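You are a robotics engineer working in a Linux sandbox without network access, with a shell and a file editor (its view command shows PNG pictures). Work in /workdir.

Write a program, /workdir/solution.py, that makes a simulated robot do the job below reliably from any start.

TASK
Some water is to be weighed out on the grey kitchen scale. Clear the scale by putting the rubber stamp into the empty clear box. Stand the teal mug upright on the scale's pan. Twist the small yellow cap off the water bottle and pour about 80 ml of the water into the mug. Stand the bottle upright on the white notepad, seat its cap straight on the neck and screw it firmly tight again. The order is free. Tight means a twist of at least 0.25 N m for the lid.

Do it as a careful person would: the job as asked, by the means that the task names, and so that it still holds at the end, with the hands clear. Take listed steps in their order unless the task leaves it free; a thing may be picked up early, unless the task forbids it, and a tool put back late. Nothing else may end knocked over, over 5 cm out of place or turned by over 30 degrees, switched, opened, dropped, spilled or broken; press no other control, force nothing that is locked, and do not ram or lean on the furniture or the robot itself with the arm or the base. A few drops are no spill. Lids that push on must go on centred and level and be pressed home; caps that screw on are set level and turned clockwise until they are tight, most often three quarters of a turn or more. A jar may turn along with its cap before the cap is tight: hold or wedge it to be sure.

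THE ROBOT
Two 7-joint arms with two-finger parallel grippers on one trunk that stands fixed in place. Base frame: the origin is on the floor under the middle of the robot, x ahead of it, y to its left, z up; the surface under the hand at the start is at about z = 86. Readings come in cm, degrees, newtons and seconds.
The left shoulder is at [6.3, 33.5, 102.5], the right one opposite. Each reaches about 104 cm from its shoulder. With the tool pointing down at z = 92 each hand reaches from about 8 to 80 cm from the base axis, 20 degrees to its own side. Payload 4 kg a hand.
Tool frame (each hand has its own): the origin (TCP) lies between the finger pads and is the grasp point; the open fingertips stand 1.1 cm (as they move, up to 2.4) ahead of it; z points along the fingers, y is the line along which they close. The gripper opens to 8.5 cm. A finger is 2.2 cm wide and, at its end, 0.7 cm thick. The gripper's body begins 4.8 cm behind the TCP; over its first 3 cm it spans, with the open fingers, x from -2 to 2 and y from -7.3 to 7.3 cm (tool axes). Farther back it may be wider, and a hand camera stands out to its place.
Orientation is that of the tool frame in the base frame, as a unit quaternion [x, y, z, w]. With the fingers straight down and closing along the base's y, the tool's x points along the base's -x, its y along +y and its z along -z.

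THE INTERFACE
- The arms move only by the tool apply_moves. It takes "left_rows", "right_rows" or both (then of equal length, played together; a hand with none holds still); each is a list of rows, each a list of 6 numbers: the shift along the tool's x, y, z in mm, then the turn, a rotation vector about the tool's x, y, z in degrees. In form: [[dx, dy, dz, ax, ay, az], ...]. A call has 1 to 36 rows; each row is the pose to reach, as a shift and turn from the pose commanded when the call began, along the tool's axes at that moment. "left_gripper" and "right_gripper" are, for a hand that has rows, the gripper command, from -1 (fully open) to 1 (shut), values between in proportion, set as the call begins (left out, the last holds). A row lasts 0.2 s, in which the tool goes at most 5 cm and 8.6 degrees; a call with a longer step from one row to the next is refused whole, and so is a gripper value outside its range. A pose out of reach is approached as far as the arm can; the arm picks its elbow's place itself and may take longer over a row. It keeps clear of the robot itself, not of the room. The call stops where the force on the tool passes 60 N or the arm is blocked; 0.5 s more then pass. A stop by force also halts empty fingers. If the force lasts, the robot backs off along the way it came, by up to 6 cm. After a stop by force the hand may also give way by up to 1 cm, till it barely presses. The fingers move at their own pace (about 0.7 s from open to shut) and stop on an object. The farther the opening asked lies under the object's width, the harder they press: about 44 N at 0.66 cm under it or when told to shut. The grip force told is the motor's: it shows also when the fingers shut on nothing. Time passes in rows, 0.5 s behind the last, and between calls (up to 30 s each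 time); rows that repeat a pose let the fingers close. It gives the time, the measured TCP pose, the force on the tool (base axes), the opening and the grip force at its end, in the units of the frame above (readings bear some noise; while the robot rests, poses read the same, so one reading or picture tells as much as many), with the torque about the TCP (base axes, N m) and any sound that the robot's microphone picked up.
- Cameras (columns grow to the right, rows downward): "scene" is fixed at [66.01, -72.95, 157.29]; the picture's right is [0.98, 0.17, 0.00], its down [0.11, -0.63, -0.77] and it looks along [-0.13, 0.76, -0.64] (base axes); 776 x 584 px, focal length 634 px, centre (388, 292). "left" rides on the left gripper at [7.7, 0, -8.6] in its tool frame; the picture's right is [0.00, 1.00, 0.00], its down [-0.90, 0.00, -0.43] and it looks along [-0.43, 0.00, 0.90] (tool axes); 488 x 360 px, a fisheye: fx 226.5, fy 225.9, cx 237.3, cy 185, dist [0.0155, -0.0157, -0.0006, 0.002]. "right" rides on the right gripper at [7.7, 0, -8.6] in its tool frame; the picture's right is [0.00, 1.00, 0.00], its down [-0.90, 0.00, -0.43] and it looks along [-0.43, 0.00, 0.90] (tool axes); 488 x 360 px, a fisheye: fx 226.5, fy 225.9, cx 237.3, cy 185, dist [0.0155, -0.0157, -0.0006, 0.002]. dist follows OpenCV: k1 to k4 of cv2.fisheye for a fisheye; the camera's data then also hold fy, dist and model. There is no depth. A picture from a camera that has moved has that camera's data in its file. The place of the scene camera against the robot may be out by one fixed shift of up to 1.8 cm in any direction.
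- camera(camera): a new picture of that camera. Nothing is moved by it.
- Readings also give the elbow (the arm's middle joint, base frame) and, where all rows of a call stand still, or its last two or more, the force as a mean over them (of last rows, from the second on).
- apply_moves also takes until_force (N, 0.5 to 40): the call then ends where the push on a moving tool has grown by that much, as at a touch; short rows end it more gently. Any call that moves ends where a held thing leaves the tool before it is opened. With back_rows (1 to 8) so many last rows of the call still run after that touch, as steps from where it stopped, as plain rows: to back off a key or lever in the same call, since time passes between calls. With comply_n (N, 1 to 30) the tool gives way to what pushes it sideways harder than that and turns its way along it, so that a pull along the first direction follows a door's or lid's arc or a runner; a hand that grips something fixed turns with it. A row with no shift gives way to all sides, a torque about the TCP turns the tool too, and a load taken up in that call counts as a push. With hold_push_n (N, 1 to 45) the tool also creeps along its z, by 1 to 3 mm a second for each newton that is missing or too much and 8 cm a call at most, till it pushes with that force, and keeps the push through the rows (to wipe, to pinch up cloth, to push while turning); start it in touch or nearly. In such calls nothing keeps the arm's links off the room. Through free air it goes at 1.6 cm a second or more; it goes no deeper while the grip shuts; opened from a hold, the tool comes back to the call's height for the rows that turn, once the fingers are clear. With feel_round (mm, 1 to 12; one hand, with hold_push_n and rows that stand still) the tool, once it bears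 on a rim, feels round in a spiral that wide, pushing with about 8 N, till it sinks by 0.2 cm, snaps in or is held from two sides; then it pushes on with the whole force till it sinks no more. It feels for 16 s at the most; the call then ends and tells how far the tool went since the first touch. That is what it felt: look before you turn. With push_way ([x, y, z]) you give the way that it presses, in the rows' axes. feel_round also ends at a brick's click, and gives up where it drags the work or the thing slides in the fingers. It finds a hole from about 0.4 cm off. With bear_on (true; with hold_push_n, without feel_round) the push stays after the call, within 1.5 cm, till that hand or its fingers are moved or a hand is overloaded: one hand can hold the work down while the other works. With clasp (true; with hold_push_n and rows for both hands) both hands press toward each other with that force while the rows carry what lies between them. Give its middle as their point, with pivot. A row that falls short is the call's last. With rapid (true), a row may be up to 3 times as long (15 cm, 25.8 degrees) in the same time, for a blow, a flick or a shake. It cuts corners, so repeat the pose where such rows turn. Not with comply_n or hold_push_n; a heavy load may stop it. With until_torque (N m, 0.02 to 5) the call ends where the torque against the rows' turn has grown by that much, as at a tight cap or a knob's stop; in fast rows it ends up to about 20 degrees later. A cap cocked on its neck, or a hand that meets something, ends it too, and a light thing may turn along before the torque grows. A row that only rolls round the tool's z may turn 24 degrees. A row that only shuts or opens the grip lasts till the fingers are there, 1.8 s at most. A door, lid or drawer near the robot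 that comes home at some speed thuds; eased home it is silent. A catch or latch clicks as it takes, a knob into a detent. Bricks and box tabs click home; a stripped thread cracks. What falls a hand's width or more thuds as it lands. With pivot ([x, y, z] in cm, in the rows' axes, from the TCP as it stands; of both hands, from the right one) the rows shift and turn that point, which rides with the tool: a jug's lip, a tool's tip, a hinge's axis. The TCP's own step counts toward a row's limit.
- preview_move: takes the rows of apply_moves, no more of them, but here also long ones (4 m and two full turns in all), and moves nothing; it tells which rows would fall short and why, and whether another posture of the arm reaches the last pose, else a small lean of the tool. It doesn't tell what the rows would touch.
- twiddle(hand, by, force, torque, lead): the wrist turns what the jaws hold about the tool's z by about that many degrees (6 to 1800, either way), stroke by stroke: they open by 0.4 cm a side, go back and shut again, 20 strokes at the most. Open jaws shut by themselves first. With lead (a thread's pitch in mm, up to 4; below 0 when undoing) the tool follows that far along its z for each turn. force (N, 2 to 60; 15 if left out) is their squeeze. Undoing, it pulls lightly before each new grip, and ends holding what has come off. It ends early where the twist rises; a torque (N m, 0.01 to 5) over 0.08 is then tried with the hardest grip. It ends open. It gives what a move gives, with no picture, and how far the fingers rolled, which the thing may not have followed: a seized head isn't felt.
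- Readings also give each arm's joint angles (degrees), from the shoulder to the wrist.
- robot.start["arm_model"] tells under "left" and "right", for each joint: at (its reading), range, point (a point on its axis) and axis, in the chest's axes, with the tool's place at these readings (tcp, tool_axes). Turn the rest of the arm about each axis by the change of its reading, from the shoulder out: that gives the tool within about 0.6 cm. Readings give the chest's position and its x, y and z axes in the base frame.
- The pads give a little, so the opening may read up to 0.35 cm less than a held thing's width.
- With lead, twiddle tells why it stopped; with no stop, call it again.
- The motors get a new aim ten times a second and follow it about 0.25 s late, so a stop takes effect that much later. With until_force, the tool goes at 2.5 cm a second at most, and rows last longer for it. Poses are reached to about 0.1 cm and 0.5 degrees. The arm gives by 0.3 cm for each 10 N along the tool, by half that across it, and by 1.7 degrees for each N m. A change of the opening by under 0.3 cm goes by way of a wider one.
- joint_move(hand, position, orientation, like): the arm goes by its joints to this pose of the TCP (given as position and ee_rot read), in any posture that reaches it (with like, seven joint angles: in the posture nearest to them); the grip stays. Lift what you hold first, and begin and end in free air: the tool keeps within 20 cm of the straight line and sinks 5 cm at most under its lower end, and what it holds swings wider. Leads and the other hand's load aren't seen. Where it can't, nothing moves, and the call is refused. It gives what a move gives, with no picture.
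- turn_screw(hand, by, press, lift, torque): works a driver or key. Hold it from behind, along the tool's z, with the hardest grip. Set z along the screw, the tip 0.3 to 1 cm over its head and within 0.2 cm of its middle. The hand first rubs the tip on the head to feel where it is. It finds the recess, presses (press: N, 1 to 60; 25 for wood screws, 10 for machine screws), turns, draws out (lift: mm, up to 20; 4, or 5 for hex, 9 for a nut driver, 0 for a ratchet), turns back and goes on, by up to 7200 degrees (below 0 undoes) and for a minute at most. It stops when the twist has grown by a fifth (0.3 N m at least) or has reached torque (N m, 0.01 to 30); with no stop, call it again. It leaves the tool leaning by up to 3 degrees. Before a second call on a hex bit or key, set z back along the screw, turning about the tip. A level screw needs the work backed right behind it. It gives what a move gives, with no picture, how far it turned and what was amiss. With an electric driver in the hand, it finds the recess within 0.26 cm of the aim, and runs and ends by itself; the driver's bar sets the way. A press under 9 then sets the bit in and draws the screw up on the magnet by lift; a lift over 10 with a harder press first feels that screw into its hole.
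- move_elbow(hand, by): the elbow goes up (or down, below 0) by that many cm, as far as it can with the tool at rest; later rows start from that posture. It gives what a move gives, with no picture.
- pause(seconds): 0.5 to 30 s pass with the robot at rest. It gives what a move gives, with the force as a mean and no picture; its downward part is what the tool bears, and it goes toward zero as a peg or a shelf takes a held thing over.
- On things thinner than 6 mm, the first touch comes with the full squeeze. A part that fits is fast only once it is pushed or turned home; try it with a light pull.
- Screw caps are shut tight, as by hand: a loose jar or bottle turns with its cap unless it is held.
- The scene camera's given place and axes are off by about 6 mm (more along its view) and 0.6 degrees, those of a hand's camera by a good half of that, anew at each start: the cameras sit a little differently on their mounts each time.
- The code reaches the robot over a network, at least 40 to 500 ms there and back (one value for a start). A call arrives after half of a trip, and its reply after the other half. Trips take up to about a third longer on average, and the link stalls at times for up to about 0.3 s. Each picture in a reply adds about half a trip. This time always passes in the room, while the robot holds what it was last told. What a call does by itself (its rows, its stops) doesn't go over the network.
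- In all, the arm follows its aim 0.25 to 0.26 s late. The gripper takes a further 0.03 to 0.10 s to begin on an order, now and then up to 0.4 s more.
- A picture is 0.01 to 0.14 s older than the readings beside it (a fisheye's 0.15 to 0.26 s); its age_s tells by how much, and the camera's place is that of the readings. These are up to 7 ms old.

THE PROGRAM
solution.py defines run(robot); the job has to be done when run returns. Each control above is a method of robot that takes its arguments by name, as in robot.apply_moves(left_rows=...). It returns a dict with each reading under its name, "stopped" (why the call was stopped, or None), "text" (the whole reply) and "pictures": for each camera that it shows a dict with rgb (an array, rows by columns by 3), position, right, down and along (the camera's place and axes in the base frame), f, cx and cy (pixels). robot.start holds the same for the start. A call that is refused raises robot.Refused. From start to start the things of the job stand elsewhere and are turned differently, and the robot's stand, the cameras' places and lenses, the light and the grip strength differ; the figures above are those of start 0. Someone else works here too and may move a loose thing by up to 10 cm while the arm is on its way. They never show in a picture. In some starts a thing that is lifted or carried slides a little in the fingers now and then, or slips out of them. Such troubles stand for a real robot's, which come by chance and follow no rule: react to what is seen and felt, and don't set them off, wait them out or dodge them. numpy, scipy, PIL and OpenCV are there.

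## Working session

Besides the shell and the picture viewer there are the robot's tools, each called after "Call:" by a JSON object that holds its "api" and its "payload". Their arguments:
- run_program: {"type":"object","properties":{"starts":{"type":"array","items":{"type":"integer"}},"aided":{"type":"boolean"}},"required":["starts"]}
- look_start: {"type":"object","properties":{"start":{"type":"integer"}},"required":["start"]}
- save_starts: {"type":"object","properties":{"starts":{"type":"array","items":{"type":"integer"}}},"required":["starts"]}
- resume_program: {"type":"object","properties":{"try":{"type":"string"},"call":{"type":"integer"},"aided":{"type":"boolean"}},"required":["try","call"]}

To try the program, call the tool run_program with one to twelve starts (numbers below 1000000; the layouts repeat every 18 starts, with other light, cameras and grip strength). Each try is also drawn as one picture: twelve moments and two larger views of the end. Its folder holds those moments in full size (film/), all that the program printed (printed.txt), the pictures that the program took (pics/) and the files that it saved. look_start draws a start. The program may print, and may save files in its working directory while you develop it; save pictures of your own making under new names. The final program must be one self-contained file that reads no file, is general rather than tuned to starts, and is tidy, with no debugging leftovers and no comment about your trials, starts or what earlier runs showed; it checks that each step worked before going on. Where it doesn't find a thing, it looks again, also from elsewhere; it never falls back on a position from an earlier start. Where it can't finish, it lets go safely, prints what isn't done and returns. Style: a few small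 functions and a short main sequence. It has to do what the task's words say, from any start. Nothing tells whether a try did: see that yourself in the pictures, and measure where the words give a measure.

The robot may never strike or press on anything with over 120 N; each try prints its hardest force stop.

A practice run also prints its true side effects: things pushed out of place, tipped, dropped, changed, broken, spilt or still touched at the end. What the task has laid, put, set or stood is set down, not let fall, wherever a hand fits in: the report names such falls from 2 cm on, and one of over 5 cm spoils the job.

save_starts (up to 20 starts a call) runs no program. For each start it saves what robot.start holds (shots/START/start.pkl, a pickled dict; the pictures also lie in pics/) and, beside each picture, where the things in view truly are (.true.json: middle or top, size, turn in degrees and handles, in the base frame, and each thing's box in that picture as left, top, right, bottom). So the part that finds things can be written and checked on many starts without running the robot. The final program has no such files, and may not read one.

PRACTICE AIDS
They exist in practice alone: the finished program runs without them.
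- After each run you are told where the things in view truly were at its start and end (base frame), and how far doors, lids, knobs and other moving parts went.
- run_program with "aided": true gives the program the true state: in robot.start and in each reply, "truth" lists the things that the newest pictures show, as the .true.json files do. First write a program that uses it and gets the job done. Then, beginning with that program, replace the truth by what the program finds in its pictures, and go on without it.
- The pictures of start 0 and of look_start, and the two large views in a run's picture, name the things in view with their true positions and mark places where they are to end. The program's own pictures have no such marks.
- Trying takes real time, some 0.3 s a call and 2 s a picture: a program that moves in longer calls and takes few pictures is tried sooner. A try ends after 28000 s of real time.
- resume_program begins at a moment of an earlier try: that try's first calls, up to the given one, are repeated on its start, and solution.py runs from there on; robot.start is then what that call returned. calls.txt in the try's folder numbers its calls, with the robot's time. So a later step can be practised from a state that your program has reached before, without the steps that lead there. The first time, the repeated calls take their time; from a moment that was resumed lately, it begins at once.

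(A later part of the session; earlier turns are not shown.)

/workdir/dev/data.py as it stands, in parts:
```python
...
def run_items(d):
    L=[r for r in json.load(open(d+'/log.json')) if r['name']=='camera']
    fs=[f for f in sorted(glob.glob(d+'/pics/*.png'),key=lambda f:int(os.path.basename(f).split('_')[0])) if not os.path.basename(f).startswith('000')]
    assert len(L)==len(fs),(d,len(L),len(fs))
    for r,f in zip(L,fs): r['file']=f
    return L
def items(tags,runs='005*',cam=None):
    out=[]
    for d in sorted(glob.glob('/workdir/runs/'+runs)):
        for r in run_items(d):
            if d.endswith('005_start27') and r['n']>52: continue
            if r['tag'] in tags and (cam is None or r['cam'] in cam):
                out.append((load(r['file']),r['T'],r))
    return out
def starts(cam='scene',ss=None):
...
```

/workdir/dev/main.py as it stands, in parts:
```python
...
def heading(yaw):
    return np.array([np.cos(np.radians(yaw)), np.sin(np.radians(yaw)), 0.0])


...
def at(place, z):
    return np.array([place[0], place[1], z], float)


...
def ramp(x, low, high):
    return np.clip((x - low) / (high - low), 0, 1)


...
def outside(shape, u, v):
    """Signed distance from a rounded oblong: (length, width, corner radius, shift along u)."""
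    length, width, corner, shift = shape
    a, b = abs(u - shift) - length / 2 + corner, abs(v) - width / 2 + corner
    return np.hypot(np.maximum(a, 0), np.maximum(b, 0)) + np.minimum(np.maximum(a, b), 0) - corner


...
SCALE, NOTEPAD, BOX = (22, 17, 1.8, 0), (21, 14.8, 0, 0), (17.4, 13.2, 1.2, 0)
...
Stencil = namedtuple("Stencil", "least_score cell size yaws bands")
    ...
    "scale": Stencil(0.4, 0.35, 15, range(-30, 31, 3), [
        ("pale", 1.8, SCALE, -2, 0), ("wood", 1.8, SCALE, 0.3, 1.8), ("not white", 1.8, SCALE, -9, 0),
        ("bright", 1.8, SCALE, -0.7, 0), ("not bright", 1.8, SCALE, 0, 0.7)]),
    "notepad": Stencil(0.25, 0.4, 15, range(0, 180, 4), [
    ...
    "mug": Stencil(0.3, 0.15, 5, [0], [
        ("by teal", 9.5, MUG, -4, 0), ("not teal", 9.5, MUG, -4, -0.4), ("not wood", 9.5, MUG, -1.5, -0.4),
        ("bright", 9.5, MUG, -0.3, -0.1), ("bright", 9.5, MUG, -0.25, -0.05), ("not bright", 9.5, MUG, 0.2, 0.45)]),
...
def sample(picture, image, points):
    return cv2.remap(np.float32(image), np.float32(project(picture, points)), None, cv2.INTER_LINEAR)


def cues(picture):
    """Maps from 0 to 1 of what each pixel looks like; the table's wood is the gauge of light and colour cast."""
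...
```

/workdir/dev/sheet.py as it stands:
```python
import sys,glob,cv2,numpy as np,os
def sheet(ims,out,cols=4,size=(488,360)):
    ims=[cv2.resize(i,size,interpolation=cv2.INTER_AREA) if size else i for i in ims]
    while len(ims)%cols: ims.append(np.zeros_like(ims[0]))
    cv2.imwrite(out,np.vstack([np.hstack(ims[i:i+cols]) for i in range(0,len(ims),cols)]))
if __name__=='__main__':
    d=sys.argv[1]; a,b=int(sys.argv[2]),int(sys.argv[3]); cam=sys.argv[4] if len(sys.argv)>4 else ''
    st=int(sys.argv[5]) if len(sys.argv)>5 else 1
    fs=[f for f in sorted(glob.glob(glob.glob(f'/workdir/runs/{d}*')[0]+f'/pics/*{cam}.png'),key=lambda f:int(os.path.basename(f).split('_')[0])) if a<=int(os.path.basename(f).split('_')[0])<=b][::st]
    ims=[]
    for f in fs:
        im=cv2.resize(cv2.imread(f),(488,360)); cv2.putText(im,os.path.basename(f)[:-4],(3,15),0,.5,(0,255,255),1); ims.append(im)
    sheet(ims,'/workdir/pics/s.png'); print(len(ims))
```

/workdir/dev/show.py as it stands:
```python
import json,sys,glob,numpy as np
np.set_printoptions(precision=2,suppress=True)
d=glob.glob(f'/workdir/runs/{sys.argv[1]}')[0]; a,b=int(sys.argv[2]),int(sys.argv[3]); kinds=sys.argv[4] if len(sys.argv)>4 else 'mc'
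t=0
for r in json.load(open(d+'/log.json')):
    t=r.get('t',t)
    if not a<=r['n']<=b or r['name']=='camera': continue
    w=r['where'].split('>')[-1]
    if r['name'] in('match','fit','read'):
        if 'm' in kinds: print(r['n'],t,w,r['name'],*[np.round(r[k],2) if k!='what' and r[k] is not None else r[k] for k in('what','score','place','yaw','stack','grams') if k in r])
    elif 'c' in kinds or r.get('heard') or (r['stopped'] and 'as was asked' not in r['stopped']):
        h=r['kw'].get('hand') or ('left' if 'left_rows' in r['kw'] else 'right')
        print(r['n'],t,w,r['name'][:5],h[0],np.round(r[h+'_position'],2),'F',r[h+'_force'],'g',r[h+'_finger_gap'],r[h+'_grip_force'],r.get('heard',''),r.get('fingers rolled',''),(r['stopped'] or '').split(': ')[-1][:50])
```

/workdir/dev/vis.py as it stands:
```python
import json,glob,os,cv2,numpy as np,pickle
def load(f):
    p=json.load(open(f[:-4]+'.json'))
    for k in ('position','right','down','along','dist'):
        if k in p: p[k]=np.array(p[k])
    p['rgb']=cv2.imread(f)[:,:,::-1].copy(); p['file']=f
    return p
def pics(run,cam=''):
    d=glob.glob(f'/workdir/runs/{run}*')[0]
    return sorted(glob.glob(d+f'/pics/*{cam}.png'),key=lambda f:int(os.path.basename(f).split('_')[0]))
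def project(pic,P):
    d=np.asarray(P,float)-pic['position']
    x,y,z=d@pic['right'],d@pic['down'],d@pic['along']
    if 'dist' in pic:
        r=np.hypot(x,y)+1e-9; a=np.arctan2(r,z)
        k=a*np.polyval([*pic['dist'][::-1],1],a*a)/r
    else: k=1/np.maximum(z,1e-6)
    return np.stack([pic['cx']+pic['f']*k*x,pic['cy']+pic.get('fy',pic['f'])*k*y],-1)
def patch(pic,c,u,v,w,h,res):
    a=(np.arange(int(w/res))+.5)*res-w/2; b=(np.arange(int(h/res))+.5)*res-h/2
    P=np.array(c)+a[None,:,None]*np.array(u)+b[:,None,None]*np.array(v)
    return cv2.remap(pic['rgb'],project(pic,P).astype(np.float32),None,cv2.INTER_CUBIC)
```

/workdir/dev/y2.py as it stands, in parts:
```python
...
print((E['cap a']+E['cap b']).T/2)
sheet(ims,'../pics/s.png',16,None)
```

Call:
{"api": "run_program", "payload": {"starts": [100,101,103,107]}}

```text
start 100: the program ran to its end; ended at 372 s after 236 calls; force stops 0; side effects: none; picture: runs/009_start100/film.png
truly, at the start (base frame, cm): rubber stamp middle [59.3, 10.0, 91.7], turned -5.0 degrees; plastic box middle [91.3, -0.7, 89.3], turned -156.0 degrees; mug middle [67.1, 30.4, 90.7], turned -12.0 degrees; kitchen scale pan top [65.8, 6.0, 87.8], turned -90.0 degrees; water bottle middle [85.0, -23.5, 96.6], turned 95.0 degrees; notepad middle [45.9, -34.0, 86.4], turned -12.0 degrees; kitchen scale tare button middle [55.4, 0.5, 87.9], slid to -0.0 (shut 0.0, open 0.2); kitchen scale middle [64.0, 6.0, 86.9], turned -90.0 degrees
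truly, at the end (base frame, cm): rubber stamp middle [90.9, -0.4, 90.3], turned -3.0 degrees; plastic box middle [91.3, -0.7, 89.3], turned -156.0 degrees; mug middle [67.2, 5.1, 92.5], turned -42.0 degrees; kitchen scale pan top [65.8, 6.0, 87.8], turned -90.0 degrees; water bottle middle [45.9, -33.9, 97.4], turned 135.0 degrees; notepad middle [45.9, -34.0, 86.4], turned -12.0 degrees; lid middle [45.9, -33.9, 107.8], turned -44.0 degrees
truly, parts that move: kitchen scale tare button slides from 0 (shut) to 2 (open) mm: -0 at the start, -0 to -0 on the way, -0 at the end; print key slides from 0 (shut) to 2 (open) mm: -0 at the start, -0 to -0 on the way, -0 at the end; label printer switch turns from -10 (shut) to 10 (open) degrees: -10 at the start, -10 to -10 on the way, -10 at the end; spray trigger turns from 0 (shut) to 17 (open) degrees: -0 at the start, -0 to -0 on the way, -0 at the end; label printer lid turns from 0 (shut) to 105 (open) degrees: -0 at the start, -0 to -0 on the way, -0 at the end; stapler arm turns from 0 (shut) to 9 (open) degrees: -0 at the start, -0 to -0 on the way, -0 at the end
stand the mug on the scale: the fingers did not get the mug
poured 80 g
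cap: the twist at the wrist rose to the torque asked for; height to width 0.70, at first 0.71
Done.

start 101: the program ran to its end; ended at 405 s after 218 calls; force stops 0; side effects: none; picture: runs/009_start101/film.png
truly, at the start (base frame, cm): rubber stamp middle [61.9, 4.9, 91.7], turned 96.0 degrees; plastic box middle [80.4, -13.9, 89.3], turned -34.0 degrees; mug middle [30.3, 30.2, 90.7], turned -147.0 degrees; kitchen scale pan top [55.8, 6.0, 87.8], turned -90.0 degrees; water bottle middle [39.9, -34.3, 96.6], turned 9.0 degrees; notepad middle [37.4, -17.2, 86.4], turned 74.0 degrees; lid middle [39.9, -34.3, 107.0], turned 9.0 degrees; kitchen scale tare button middle [45.4, 0.5, 87.9], slid to -0.0 (shut 0.0, open 0.2); kitchen scale middle [54.0, 6.0, 86.9], turned -90.0 degrees
truly, at the end (base frame, cm): rubber stamp middle [81.1, -13.9, 90.3], turned 92.0 degrees; plastic box middle [80.4, -13.9, 89.3], turned -34.0 degrees; mug middle [55.4, 7.4, 92.5], turned 138.0 degrees; kitchen scale pan top [55.8, 6.0, 87.8], turned -90.0 degrees; water bottle middle [39.5, -18.5, 97.4], turned 10.0 degrees; notepad middle [37.4, -17.2, 86.4], turned 74.0 degrees; lid middle [39.5, -18.5, 107.8], turned -170.0 degrees
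truly, parts that move: kitchen scale tare button slides from 0 (shut) to 2 (open) mm: -0 at the start, -0 to -0 on the way, -0 at the end; print key slides from 0 (shut) to 2 (open) mm: -0 at the start, -0 to -0 on the way, -0 at the end; spray trigger turns from 0 (shut) to 17 (open) degrees: -0 at the start, -0 to -0 on the way, -0 at the end; label printer switch turns from -10 (shut) to 10 (open) degrees: -10 at the start, -10 to -10 on the way, -10 at the end
poured 82 g
cap: the twist at the wrist rose to the torque asked for; height to width 0.71, at first 0.72
Done.

start 103: the program ran to its end; ended at 408 s after 216 calls; force stops 0; side effects: none; picture: runs/009_start103/film.png
truly, at the start (base frame, cm): rubber stamp middle [61.9, -1.2, 91.7], turned -105.0 degrees; plastic box middle [73.6, -26.6, 89.3], turned -60.0 degrees; mug middle [43.1, 40.5, 90.7], turned -127.0 degrees; kitchen scale pan top [55.8, 1.0, 87.8], turned -90.0 degrees; water bottle middle [44.7, -34.5, 96.6], turned -154.0 degrees; notepad middle [46.9, -18.8, 86.4], turned 105.0 degrees; lid middle [44.7, -34.5, 107.0], turned -154.0 degrees; kitchen scale tare button middle [45.4, -4.5, 87.9], slid to -0.0 (shut 0.0, open 0.2); kitchen scale middle [54.0, 1.0, 86.9], turned -90.0 degrees
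truly, at the end (base frame, cm): rubber stamp middle [73.8, -27.1, 90.3], turned -115.0 degrees; plastic box middle [73.6, -26.6, 89.3], turned -60.0 degrees; mug middle [55.0, 2.2, 92.5], turned 136.0 degrees; kitchen scale pan top [55.8, 1.0, 87.8], turned -90.0 degrees; water bottle middle [48.4, -18.5, 97.4], turned -161.0 degrees; notepad middle [46.9, -18.8, 86.4], turned 105.0 degrees; lid middle [48.4, -18.5, 107.8], turned 19.0 degrees; kitchen scale tare button middle [45.4, -4.5, 87.9], slid to -0.0 (shut 0.0, open 0.2)
truly, parts that move: kitchen scale tare button slides from 0 (shut) to 2 (open) mm: -0 at the start, -0 to -0 on the way, -0 at the end; print key slides from 0 (shut) to 2 (open) mm: -0 at the start, -0 to -0 on the way, -0 at the end; spray trigger turns from 0 (shut) to 17 (open) degrees: -0 at the start, -0 to -0 on the way, -0 at the end; stapler arm turns from 0 (shut) to 9 (open) degrees: -0 at the start, -0 to -0 on the way, -0 at the end; label printer switch turns from -10 (shut) to 10 (open) degrees: -10 at the start, -10 to -10 on the way, -10 at the end; top drawer cabinet drawer slides from 0 (shut) to 395 (open) mm: 0 at the start, 0 to 0 on the way, 0 at the end
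poured 80 g
cap: the twist at the wrist rose to the torque asked for; height to width 0.63, at first 0.62
Done.

start 107: the program ran to its end; ended at 344 s after 216 calls; force stops 0; side effects: none; picture: runs/009_start107/film.png
truly, at the start (base frame, cm): rubber stamp middle [63.4, 10.4, 91.7], turned 147.0 degrees; plastic box middle [90.2, -2.2, 89.3], turned -59.0 degrees; mug middle [53.0, 47.4, 90.7], turned -41.0 degrees; kitchen scale pan top [60.8, 6.0, 87.8], turned -90.0 degrees; water bottle middle [73.6, -12.7, 96.6], turned -100.0 degrees; notepad middle [51.3, -29.4, 86.4], turned 1.0 degrees; kitchen scale tare button middle [50.4, 0.5, 87.9], slid to -0.0 (shut 0.0, open 0.2); lid middle [73.6, -12.7, 107.0], turned -100.0 degrees; kitchen scale middle [59.0, 6.0, 86.9], turned -90.0 degrees
truly, at the end (base frame, cm): rubber stamp middle [90.4, -2.3, 90.3], turned 145.0 degrees; plastic box middle [90.2, -2.2, 89.3], turned -59.0 degrees; mug middle [61.2, 4.3, 92.5], turned -81.0 degrees; kitchen scale pan top [60.8, 6.0, 87.8], turned -90.0 degrees; water bottle middle [51.7, -30.1, 97.4], turned -74.0 degrees; notepad middle [51.3, -29.4, 86.4], turned 1.0 degrees; lid middle [51.7, -30.1, 107.8], turned 105.0 degrees
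truly, parts that move: kitchen scale tare button slides from 0 (shut) to 2 (open) mm: -0 at the start, -0 to -0 on the way, -0 at the end; print key slides from 0 (shut) to 2 (open) mm: -0 at the start, -0 to -0 on the way, -0 at the end; label printer switch turns from -10 (shut) to 10 (open) degrees: -10 at the start, -10 to -10 on the way, -10 at the end; spray trigger turns from 0 (shut) to 17 (open) degrees: -0 at the start, -0 to -0 on the way, -0 at the end; label printer lid turns from 0 (shut) to 105 (open) degrees: -0 at the start, -0 to -0 on the way, -0 at the end; stapler arm turns from 0 (shut) to 9 (open) degrees: -0 at the start, -0 to -0 on the way, -0 at the end
poured 76 g
cap: the twist at the wrist rose to the torque asked for; height to width 0.72, at first 0.73
Done.
```

```bash
cd /workdir; python3 dev/show.py 009_start100 0 999 m | cut -c1-130; python3 dev/show.py 009_start100 28 48 c
```

```text
3 14.8 survey match scale 0.68 [63.75  6.3  86.  ] 0
3 14.8 survey match box 0.25 [90.8 -0.3 86. ] 114
4 14.8 stamp_into_box match stamp 0.0 [86.8 -4.1 86. ] 20
4 14.8 stamp_into_box match stamp 0.78 [58.95 10.3  87.8 ] 170
7 18.9 confirm match stamp 0.79 [58.95  9.9  87.8 ] 170
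9 20.2 confirm match stamp 0.76 [59.15 10.1  87.8 ] 160
18 34.2 track match box 0.31 [91.1  0.  86. ] 114
22 44.3 confirm match stamp 0.81 [90.8 -0.3 86. ] 170
26 50.2 survey match scale 0.69 [63.75  6.3  86.  ] 0
26 50.2 survey match mug 0.69 [65.   30.75 86.  ] 0
29 53.6 confirm match mug 0.55 [65.3  30.75 86.  ] 0
30 53.6 pinch_mug match handle 0.62 [65.3  30.75 86.  ] 348
32 55.1 confirm match mug 0.27 [65.15 31.2  86.  ] 0
41 67.2 survey match scale 0.69 [63.75  6.3  86.  ] 0
41 67.2 survey match mug 0.61 [57.35 36.75 86.  ] 0
44 70.8 confirm match mug 0.57 [57.5  36.75 86.  ] 0
45 70.8 pinch_mug match handle 0.56 [57.5  36.75 86.  ] 342
47 72.3 confirm match mug 0.27 [57.5 36.9 86. ] 0
56 84.7 track match scale 0.49 [63.75  6.65 86.  ] 0
62 92.2 confirm match scale 0.57 [63.75  6.3  86.  ] 0
63 92.2 confirm match mug 0.65 [65.7   6.45 87.8 ] 0
65 95.4 bare_spot match bare table 1.0 [44.55  6.3  86.  ] 0
65 95.4 bare_spot match bare table 1.0 [44.55 27.3  86.  ] 0
69 105.4 survey match bottle 0.51 [ 84.2 -23.   86. ] 0
69 105.4 survey match notepad 0.41 [ 46. -34.  86.] 80
71 113.4 confirm match bottle 0.68 [ 84.2 -23.6  86. ] 0
73 116.3 see_neck fit [ 85.64 -22.62  85.83] 0.63
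75 117.8 see_neck fit [ 85.29 -23.09  85.9 ] 0.65
79 123.4 see_neck fit [ 85.12 -23.24  85.88] 0.71
92 142.3 see_neck fit [44.66  6.37 85.91] 0.71
95 144.9 see_neck fit [44.6   6.53 85.88] 0.71
100 153.4 centre_over fit [44.58  5.95 86.  ] 1.13
102 156.9 centre_over fit [44.7   6.28 86.  ] 1.05
105 184.8 uncap twidd l [ 44.64   6.12 109.53] F [-0.3, 0.6, 0.8] g 3.11 46.7  -290.0 it has come off its thread and is still held
113 199.0 see_neck fit [44.65  6.37 85.9 ] 0.21
115 202.3 survey match scale 0.63 [63.75  6.3  86.  ] 0
115 202.3 survey match mug 0.36 [66.05  6.   86.  ] 0
116 202.3 confirm match mug 0.54 [65.6  6.6 87.8] 0
118 204.6 confirm match scale 0.62 [64.1   5.95 86.  ] 0
119 204.6 confirm match mug 0.7 [65.75  6.4  87.8 ] 0
122 208.3 weigh read 300
126 211.5 see_neck fit [44.75  6.02 85.94] 0.25
131 221.2 weigh read 300
133 222.7 weigh read 300
135 224.3 weigh read 300
137 225.8 weigh read 300
139 227.4 weigh read 300
141 228.9 weigh read 300
143 230.4 weigh read 300
145 231.9 weigh read 300
147 233.4 weigh read 300
149 235.0 weigh read 300
151 236.5 weigh read 301
153 238.0 weigh read 310
155 239.6 weigh read 325
157 241.1 weigh read 336
159 242.6 weigh read 347
161 244.2 weigh read 353
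163 245.7 weigh read 359
165 247.2 weigh read 365
167 248.8 weigh read 370
169 250.3 weigh read 375
171 251.8 weigh read 377
173 253.3 weigh read 376
175 254.9 weigh read 375
177 256.4 weigh read 376
179 257.9 weigh read 378
181 263.3 weigh read 380
185 268.1 see_neck fit [44.66  6.11 85.94] 0.25
188 270.8 see_neck fit [44.61  6.6  85.93] 0.2
193 277.7 pick_cap_up match cap 0.88 [44.35 27.5  86.  ] 0
197 282.4 centre_over fit [44.56 27.17 86.  ] 1.05
199 285.4 centre_over fit [44.53 27.27 86.  ] 0.9
204 290.9 see_neck fit [44.62  6.58 85.94] 0.2
207 303.1 seat_cap apply l [ 44.55   6.59 109.17] F [-0.2, -0.5, -0.2] g 3.09 45.4   it sank and bears again, or is held from two 
208 332.8 recap twidd l [ 44.58   6.32 108.88] F [-0.4, -0.5, -1.0] g 4.65 0.0  264.0 the twist at the wrist rose to the torque as
213 337.0 see_neck fit [44.58  6.55 85.87] 0.7
218 343.4 see_neck fit [44.63  6.35 85.84] 0.7
227 354.6 track match notepad 0.23 [ 46.  -34.4  86. ] 76
234 370.0 survey match bottle 0.18 [ 45.8 -32.2  86. ] 0
234 370.0 survey match notepad 0.26 [ 46.  -34.4  86. ] 80
236 372.3 survey match bottle 0.92 [ 46.2 -33.6  86. ] 0
28 53.6 pinch_mug apply l [ 59.96  30.86 109.88] F [0.2, -0.6, 0.1] g 3.85 0.1   
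31 55.1 pinch_mug apply l [ 62.92  34.67 100.68] F [-0.2, -0.2, -0.6] g 3.85 0.0   
33 56.1 pinch_mug apply l [65.32 34.88 98.62] F [0.3, -0.9, 1.1] g 3.85 0.0   
34 58.7 pinch_mug apply l [65.23 34.87 94.67] F [0.6, -0.7, -0.8] g 3.85 0.0   
35 59.9 shut_on apply l [65.26 34.88 94.74] F [-0.2, 0.4, 1.3] g 1.44 45.5   
36 61.1 free apply l [65.36 34.91 94.62] F [0.9, 0.0, 0.3] g 1.44 45.7   the force on the tool changed by as much as was as
37 62.3 free apply l [65.27 34.85 94.64] F [0.5, -1.1, -0.3] g 4.02 0.1   
38 63.7 free apply l [ 64.63  34.91 102.56] F [-0.1, 0.5, -0.6] g 4.02 0.1   
39 65.1 free apply l [ 64.57  34.87 117.1 ] F [0.2, 0.3, -0.9] g 4.02 0.0   
40 67.2 survey joint l [ 51.97  21.99 127.99] F [0.2, -1.1, 1.2] g 4.02 0.1   
42 69.0 pinch_mug apply l [ 51.99  22.02 127.98] F [0.3, -0.9, -0.2] g 3.81 0.1   
43 70.8 pinch_mug apply l [ 52.42  36.39 110.04] F [0.0, 0.4, -0.8] g 3.81 0.0   
46 72.3 pinch_mug apply l [ 54.67  40.32 100.77] F [-0.9, 0.8, 0.4] g 3.81 0.1   
48 73.4 pinch_mug apply l [57.14 40.64 98.36] F [-0.5, 0.1, -0.7] g 3.81 0.0   
```

View /workdir/runs/009_start100/film.png

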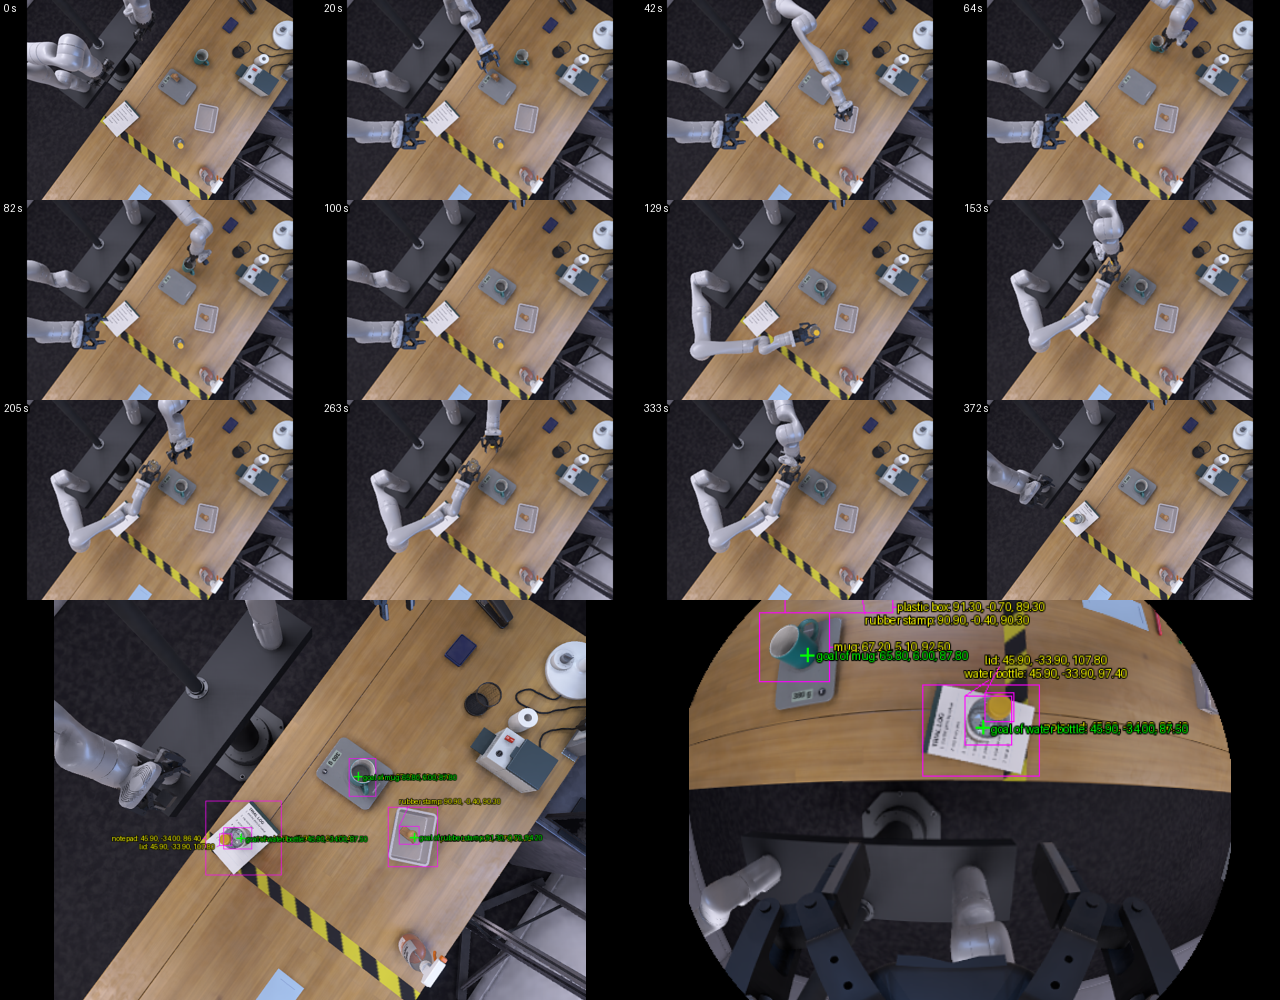

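```bash
cd /workdir; cat > dev/marg.py <<'E'
import json,sys,glob,numpy as np,collections
S=collections.defaultdict(list)
for d in sorted(glob.glob(f'/workdir/runs/{sys.argv[1]}*')):
    L=json.load(open(d+'/log.json')); s=d.split('start')[1]
    for r in L:
        if r['name']=='match': w=r['where'].split('>'); S[w[0]+'>'+w[-1],r['what']].append((round(r['score'],2),f"{s}:{r['n']}"))
    g=[r['grams'] for r in L if r['name']=='read']; n0=sum(x==g[0] for x in g)
    tw=[r['fingers rolled'] for r in L if r['name']=='twiddle']
    seat=[(np.round(np.subtract(b['left_position'],a['left_position']),2).tolist()) for a,b in zip(L,L[1:]) if 'feel_round' in b.get('kw',{})]
    print(s,n0,[x and x-300 for x in g if x!=g[0]],tw,seat,[(r['n'],r['heard']) for r in L if r.get('heard')], 'real',int(sum(r.get('real',0) for r in L)))
for k,v in S.items(): print(*k,'med',np.median([a for a,_ in v]).round(2),*[f'{a}({b})' for a,b in sorted(v)[:4]])
E
python3 dev/marg.py 009; cat > dev/pick.py <<'E'
import sys,glob,cv2,json,os
from sheet import sheet
from data import run_items
ims=[]
for a in sys.argv[2:]:
    s,n=a.split(':'); d=glob.glob(f'/workdir/runs/{sys.argv[1]}*start{s}')[0]
    for n in n.split(','):
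        r=[r for r in run_items(d) if r['n']<=int(n)][-1]; im=cv2.imread(r['file']); cv2.putText(im,f"{s}:{r['n']} {r['where'].split('>')[-1]}",(3,350),0,.5,(0,255,255),1); ims.append(im)
sheet(ims,'/workdir/pics/s.png',min(4,len(ims)))
E
python3 dev/show.py 009_start101 0 999 m | grep -i "notepad\|bottle "; python3 dev/show.py 009_start103 0 999 m | grep -i "notepad\|bottle \|neck"
```

```text
100 11 [1, 10, 25, 36, 47, 53, 59, 65, 70, 75, 77, 76, 75, 76, 78, 80] [-290.0, 264.0] [[-0.03, 0.31, -1.03]] [] real 731
101 11 [2, 15, 28, 39, 48, 57, 65, 68, 64, 67, 72, 73, 78, 82] [-300.0, 274.0] [[0.14, 0.07, -1.12]] [] real 781
103 12 [13, 23, 36, 48, 58, 64, 61, 65, 70, 77, 80] [-300.0, 264.0] [[0.0, 0.28, -1.13]] [] real 747
107 11 [3, 14, 24, 35, 45, 56, 64, 65, 70, 73, 75, 75, 77, 79, 76] [-300.0, 264.0] [[0.01, 0.14, -0.99]] [] real 708
stamp_into_box>survey scale med 0.6 0.48(103:3) 0.53(101:3) 0.68(100:3) 0.71(107:3)
stamp_into_box>survey box med 0.28 0.18(103:5) 0.21(103:3) 0.25(100:3) 0.31(101:3)
stamp_into_box>stamp_into_box stamp med 0.39 0.0(100:4) 0.0(101:4) 0.0(103:8) 0.0(107:4)
stamp_into_box>confirm stamp med 0.82 0.74(103:13) 0.76(100:9) 0.76(107:9) 0.77(101:9)
stamp_into_box>track box med 0.26 0.23(107:18) 0.26(101:17) 0.26(103:22) 0.31(100:18)
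mug_onto_scale>survey scale med 0.61 0.5(103:30) 0.52(101:25) 0.61(107:26) 0.69(100:26)
mug_onto_scale>survey mug med 0.54 0.3(103:30) 0.52(101:25) 0.53(103:32) 0.55(107:26)
mug_onto_scale>confirm mug med 0.56 0.27(100:32) 0.27(100:47) 0.36(107:32) 0.37(103:38)
mug_onto_scale>pinch_mug handle med 0.62 0.56(100:45) 0.6(103:36) 0.62(100:30) 0.64(107:30)
mug_onto_scale>track scale med 0.5 0.46(103:48) 0.49(100:56) 0.5(101:41) 0.54(107:42)
mug_onto_scale>confirm scale med 0.62 0.57(100:62) 0.59(107:48) 0.64(103:54) 0.66(101:47)
fetch_bottle>bare_spot bare table med 1.0 1.0(100:65) 1.0(100:65) 1.0(101:50) 1.0(101:50)
fetch_bottle>survey bottle med 0.45 0.33(103:61) 0.39(107:55) 0.51(100:69) 0.95(101:54)
fetch_bottle>survey notepad med 0.43 0.4(101:54) 0.41(100:69) 0.45(103:61) 0.47(107:55)
fetch_bottle>confirm bottle med 0.88 0.68(100:71) 0.87(103:63) 0.9(101:56) 0.93(107:57)
pour>survey scale med 0.54 0.44(103:105) 0.5(101:99) 0.59(107:100) 0.63(100:115)
pour>survey mug med 0.31 0.27(101:99) 0.29(103:105) 0.3(101:101) 0.31(103:107)
pour>confirm mug med 0.62 0.43(103:108) 0.54(100:116) 0.57(103:111) 0.6(107:101)
pour>confirm scale med 0.68 0.62(100:118) 0.67(107:103) 0.69(101:106) 0.71(103:110)
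recap>pick_cap_up cap med 0.94 0.88(100:193) 0.93(107:176) 0.96(101:177) 0.97(103:177)
bottle_onto_notepad>track notepad med 0.22 0.2(107:209) 0.22(101:209) 0.23(100:227) 0.25(103:209)
bottle_onto_notepad>survey bottle med 0.87 0.18(100:234) 0.25(101:216) 0.87(103:216) 0.89(107:216)
bottle_onto_notepad>survey notepad med 0.27 0.24(101:216) 0.26(100:234) 0.27(107:216) 0.29(101:218)
54 106.8 survey match bottle 0.95 [ 40.8 -34.2  86. ] 0
54 106.8 survey match notepad 0.4 [ 39.6 -17.6  86. ] 164
56 116.0 confirm match bottle 0.9 [ 39.8 -33.4  86. ] 0
209 384.8 track match notepad 0.22 [ 38.4 -17.6  86. ] 164
216 401.7 survey match bottle 0.25 [ 40.8 -18.8  86. ] 0
216 401.7 survey match notepad 0.24 [ 39.6 -17.6  86. ] 164
218 404.4 survey match notepad 0.29 [ 39.2 -17.6  86. ] 164
61 115.1 survey match bottle 0.33 [ 45.  -33.6  86. ] 0
61 115.1 survey match notepad 0.45 [ 48.4 -18.4  86. ] 16
63 122.6 confirm match bottle 0.87 [ 44.4 -33.2  86. ] 0
65 125.2 see_neck fit [ 44.61 -33.63  86.66] 0.63
67 127.0 see_neck fit [ 44.63 -34.21  86.6 ] 0.65
71 132.8 see_neck fit [ 44.63 -34.33  86.44] 0.59
82 150.2 see_neck fit [34.99  0.57 86.47] 0.62
85 153.5 see_neck fit [34.97  0.77 86.57] 0.62
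103 212.8 see_neck fit [35.05  0.53 86.59] 0.19
118 232.4 see_neck fit [35.11  0.15 86.6 ] 0.18
169 296.0 see_neck fit [34.95  0.14 86.58] 0.18
172 299.4 see_neck fit [34.9   0.64 86.59] 0.18
188 325.1 see_neck fit [34.9   0.65 86.59] 0.19
197 373.0 see_neck fit [34.95  0.72 86.6 ] 0.63
202 380.8 see_neck fit [35.03  0.38 86.49] 0.63
209 390.7 track match notepad 0.25 [ 47.2 -19.2  86. ] 16
216 407.8 survey match bottle 0.87 [ 48.8 -18.   86. ] 0
216 407.8 survey match notepad 0.31 [ 48.8 -18.   86. ] 16
```

```bash
cd /workdir/dev; python3 pick.py 009 103:3,5,22,30,85,105,197,209 101:54,99,216 107:18
```

```text
(no output)
```

View /workdir/pics/s.png

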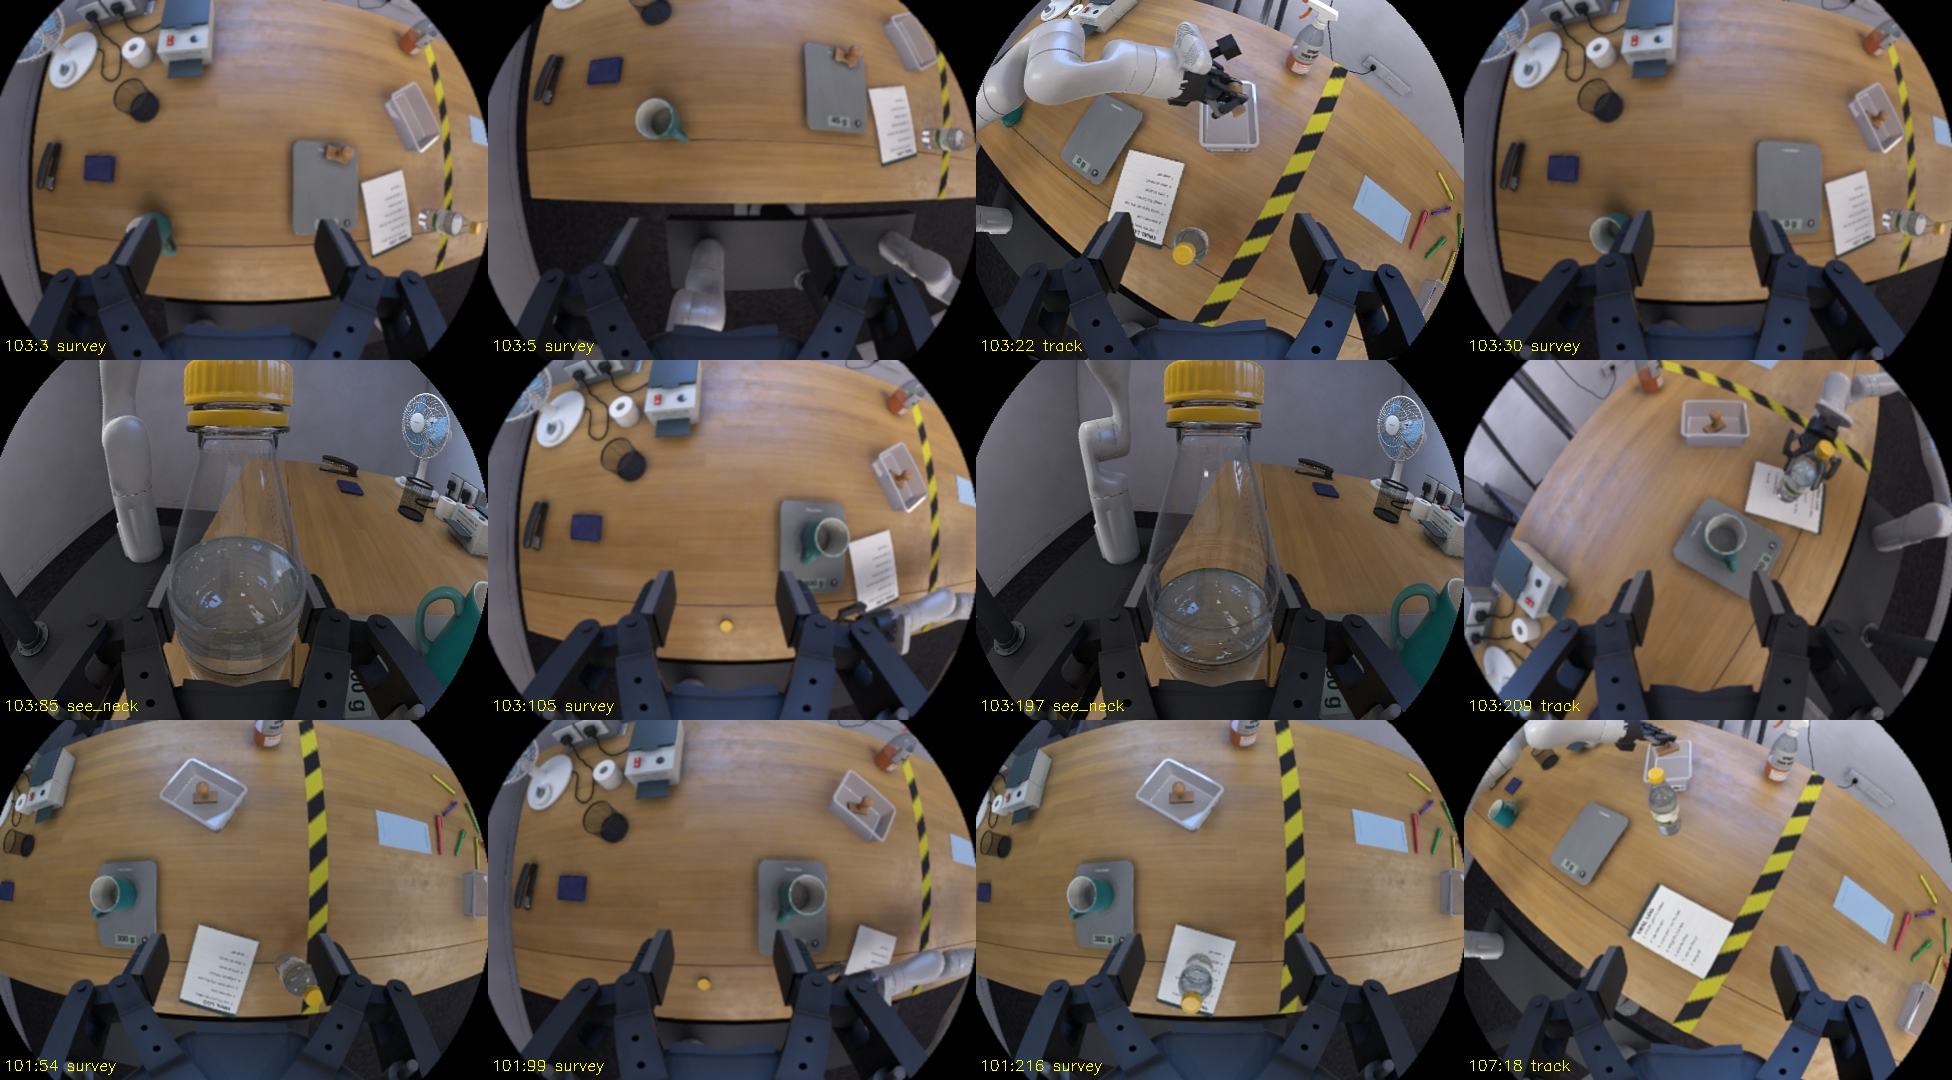

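```bash
cd /workdir/dev; cat > tune.py <<'E'
from data import *
import main as M
from main import *
np.set_printoptions(precision=2,suppress=True,linewidth=200)
LAY=[T for p,T,r in starts(ss=list(range(18)))]
def maps(pic,st,near,span):
    m=cues(pic); cell=st.cell
    grid=lambda reach: np.meshgrid(*[cell*np.arange(-(r//cell),r//cell+1) for r in reach],indexing='ij')
    x,y=grid(np.add(span,st.size)); u,v=grid([st.size]*2)
    views=[sample(pic,m[c],near+np.dstack([x,y,0*x+z])) for c,z,*_ in st.bands]; best=0
    for yaw in st.yaws:
        c,s,_=heading(yaw); sc=1
        for view,(_,_,shape,lo,hi) in zip(views,st.bands):
            e=outside(shape,c*u+s*v,c*v-s*u); b=np.float32(ramp(e-lo,-cell/2,cell/2)*ramp(hi-e,-cell/2,cell/2))
            sc=sc*cv2.matchTemplate(view,b/b.sum(),cv2.TM_CCORR)
        best=np.maximum(best,sc)
    i,j=np.indices(best.shape); return best,(i-best.shape[0]//2)*cell+near[0],(j-best.shape[1]//2)*cell+near[1]
def new(where,cam,runs='009*'):
    out=[]
    for d in sorted(glob.glob('/workdir/runs/'+runs)):
        r=[r for r in run_items(d) if r['where']==where and r['kw']['camera']==cam]
        if r: out.append((load(r[0]['file']),LAY[int(d.split('start')[1])%18],r[0]))
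    return out
def tf(label,st,name,I,near=None,ex=6):
    a=[];b=[];e=[]
    for p,T,r in I:
        t=np.array(T[name]['centre'])
        m,x,y=maps(p,st,at(t,86) if near else at((62,0),86),(near,near) if near else (44,58))
        d=np.hypot(x-t[0],y-t[1]); k=(m*(d<3.5)).argmax(); a.append(m.flat[k]); e.append(d.flat[k]); b.append(m[d>ex].max())
    print(label,np.array(a),'\n   false',np.array(b),'err',np.median(e).round(2),max(e).round(2))
E
cat > t1.py <<'E'
from tune import *
L=items(['survey'],cam=['left'])+new('stamp_into_box>survey','left'); R=items(['survey'],cam=['right'])+new('fetch_bottle>survey','right')
base=[("pale", 6.6, BOX, -9, 0), ("not white", 6.6, BOX, -9, -1)]
for b in ([("bright", 6.6, BOX, -0.7, 0),("bright", 6.6, BOX, -0.6, -0.1),("not bright", 6.6, BOX, 0.3, 1.1), ("not bright", 6.6, BOX, -1.9, -1.1),("not bright", 6.6, BOX, -2.2, -1.4)],
          [("bright", 6.6, BOX, -0.7, 0),("not bright", 6.6, BOX, 0.3, 1.1), ("not bright", 6.6, BOX, -1.9, -1.1),("light", 6.6, BOX, -0.7, -0.1)]):
    c0=M.cues
    def cu(p):
        m=c0(p); rgb=cv2.GaussianBlur(np.float32(p['rgb'])/255,(0,0),.6); hue,sat,val=cv2.split(cv2.cvtColor(rgb,cv2.COLOR_RGB2HSV)); r,g,bl=cv2.split(np.log(rgb+.02))
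        t=(abs(hue-29)<14)&(abs(sat-.47)<.2)&(val>.25); m['light']=ramp(g-np.median(g[t]),0.0,.25); return m
    import tune; tune.cues=cu
    st=Stencil(0,.3,12,range(0,180,3),base+b)
    tf('box L',st,'plastic box',L); tf('box R',st,'plastic box',R); tf('box watch',st,'plastic box',new('stamp_into_box>track','right'),13,3.5)
PAPER,BIND=(19.2,14.8,0,.9),(1.8,14.8,0,-9.6)
st=Stencil(0,.4,15,range(0,360,5),[("white",.8,PAPER,-9,0),("not white",.8,PAPER,.2,1.7),("bright",.8,PAPER,-.7,0),("not bright",.8,PAPER,0,.7),("not wood",.8,BIND,-1,-.3)])
tf('pad R',st,'notepad',R); tf('pad watch',st,'notepad',new('bottle_onto_notepad>track','left'),13,3.5); tf('pad end',st,'notepad',new('bottle_onto_notepad>survey','right'))
from sheet import sheet
sheet([patch(p,at(T['notepad']['centre'],86.8),heading(T['notepad']['yaw']),heading(T['notepad']['yaw']-90),20,26,.1)[:,:,::-1] for p,T,r in R[:8]],'../pics/s.png',8,None)
E
python3 t1.py
```

```text
box L [0.27 0.23 0.23 0.22 0.18 0.27 0.19 0.25 0.17 0.25 0.16 0.3 ] 
   false [0.1  0.08 0.09 0.09 0.09 0.09 0.08 0.08 0.08 0.09 0.08 0.09] err 0.54 1.08
box R [0.21 0.44 0.21 0.26 0.19 0.18 0.33 0.4 ] 
   false [0.07 0.09 0.1  0.09 0.09 0.07 0.08 0.1 ] err 0.9 1.06
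box watch [0.23 0.18 0.11 0.12] 
   false [0.08 0.13 0.06 0.09] err 0.75 1.08
box L [0.42 0.34 0.38 0.42 0.34 0.42 0.31 0.39 0.3  0.39 0.29 0.46] 
   false [0.17 0.13 0.18 0.2  0.12 0.18 0.16 0.14 0.16 0.13 0.13 0.17] err 0.57 1.08
box R [0.33 0.57 0.33 0.42 0.34 0.31 0.49 0.54] 
   false [0.17 0.18 0.14 0.2  0.17 0.18 0.19 0.19] err 0.73 1.02
box watch [0.32 0.25 0.18 0.21] 
   false [0.13 0.17 0.11 0.16] err 0.75 1.08
pad R [0.45 0.48 0.39 0.47 0.55 0.45 0.37 0.39] 
   false [0.21 0.23 0.19 0.22 0.29 0.22 0.17 0.2 ] err 0.83 1.08
pad watch [0.22 0.18 0.21 0.23] 
   false [0.16 0.12 0.12 0.17] err 0.85 0.89
pad end [0.23 0.18 0.28 0.27] 
   false [0.15 0.12 0.11 0.11] err 0.84 1.17
```

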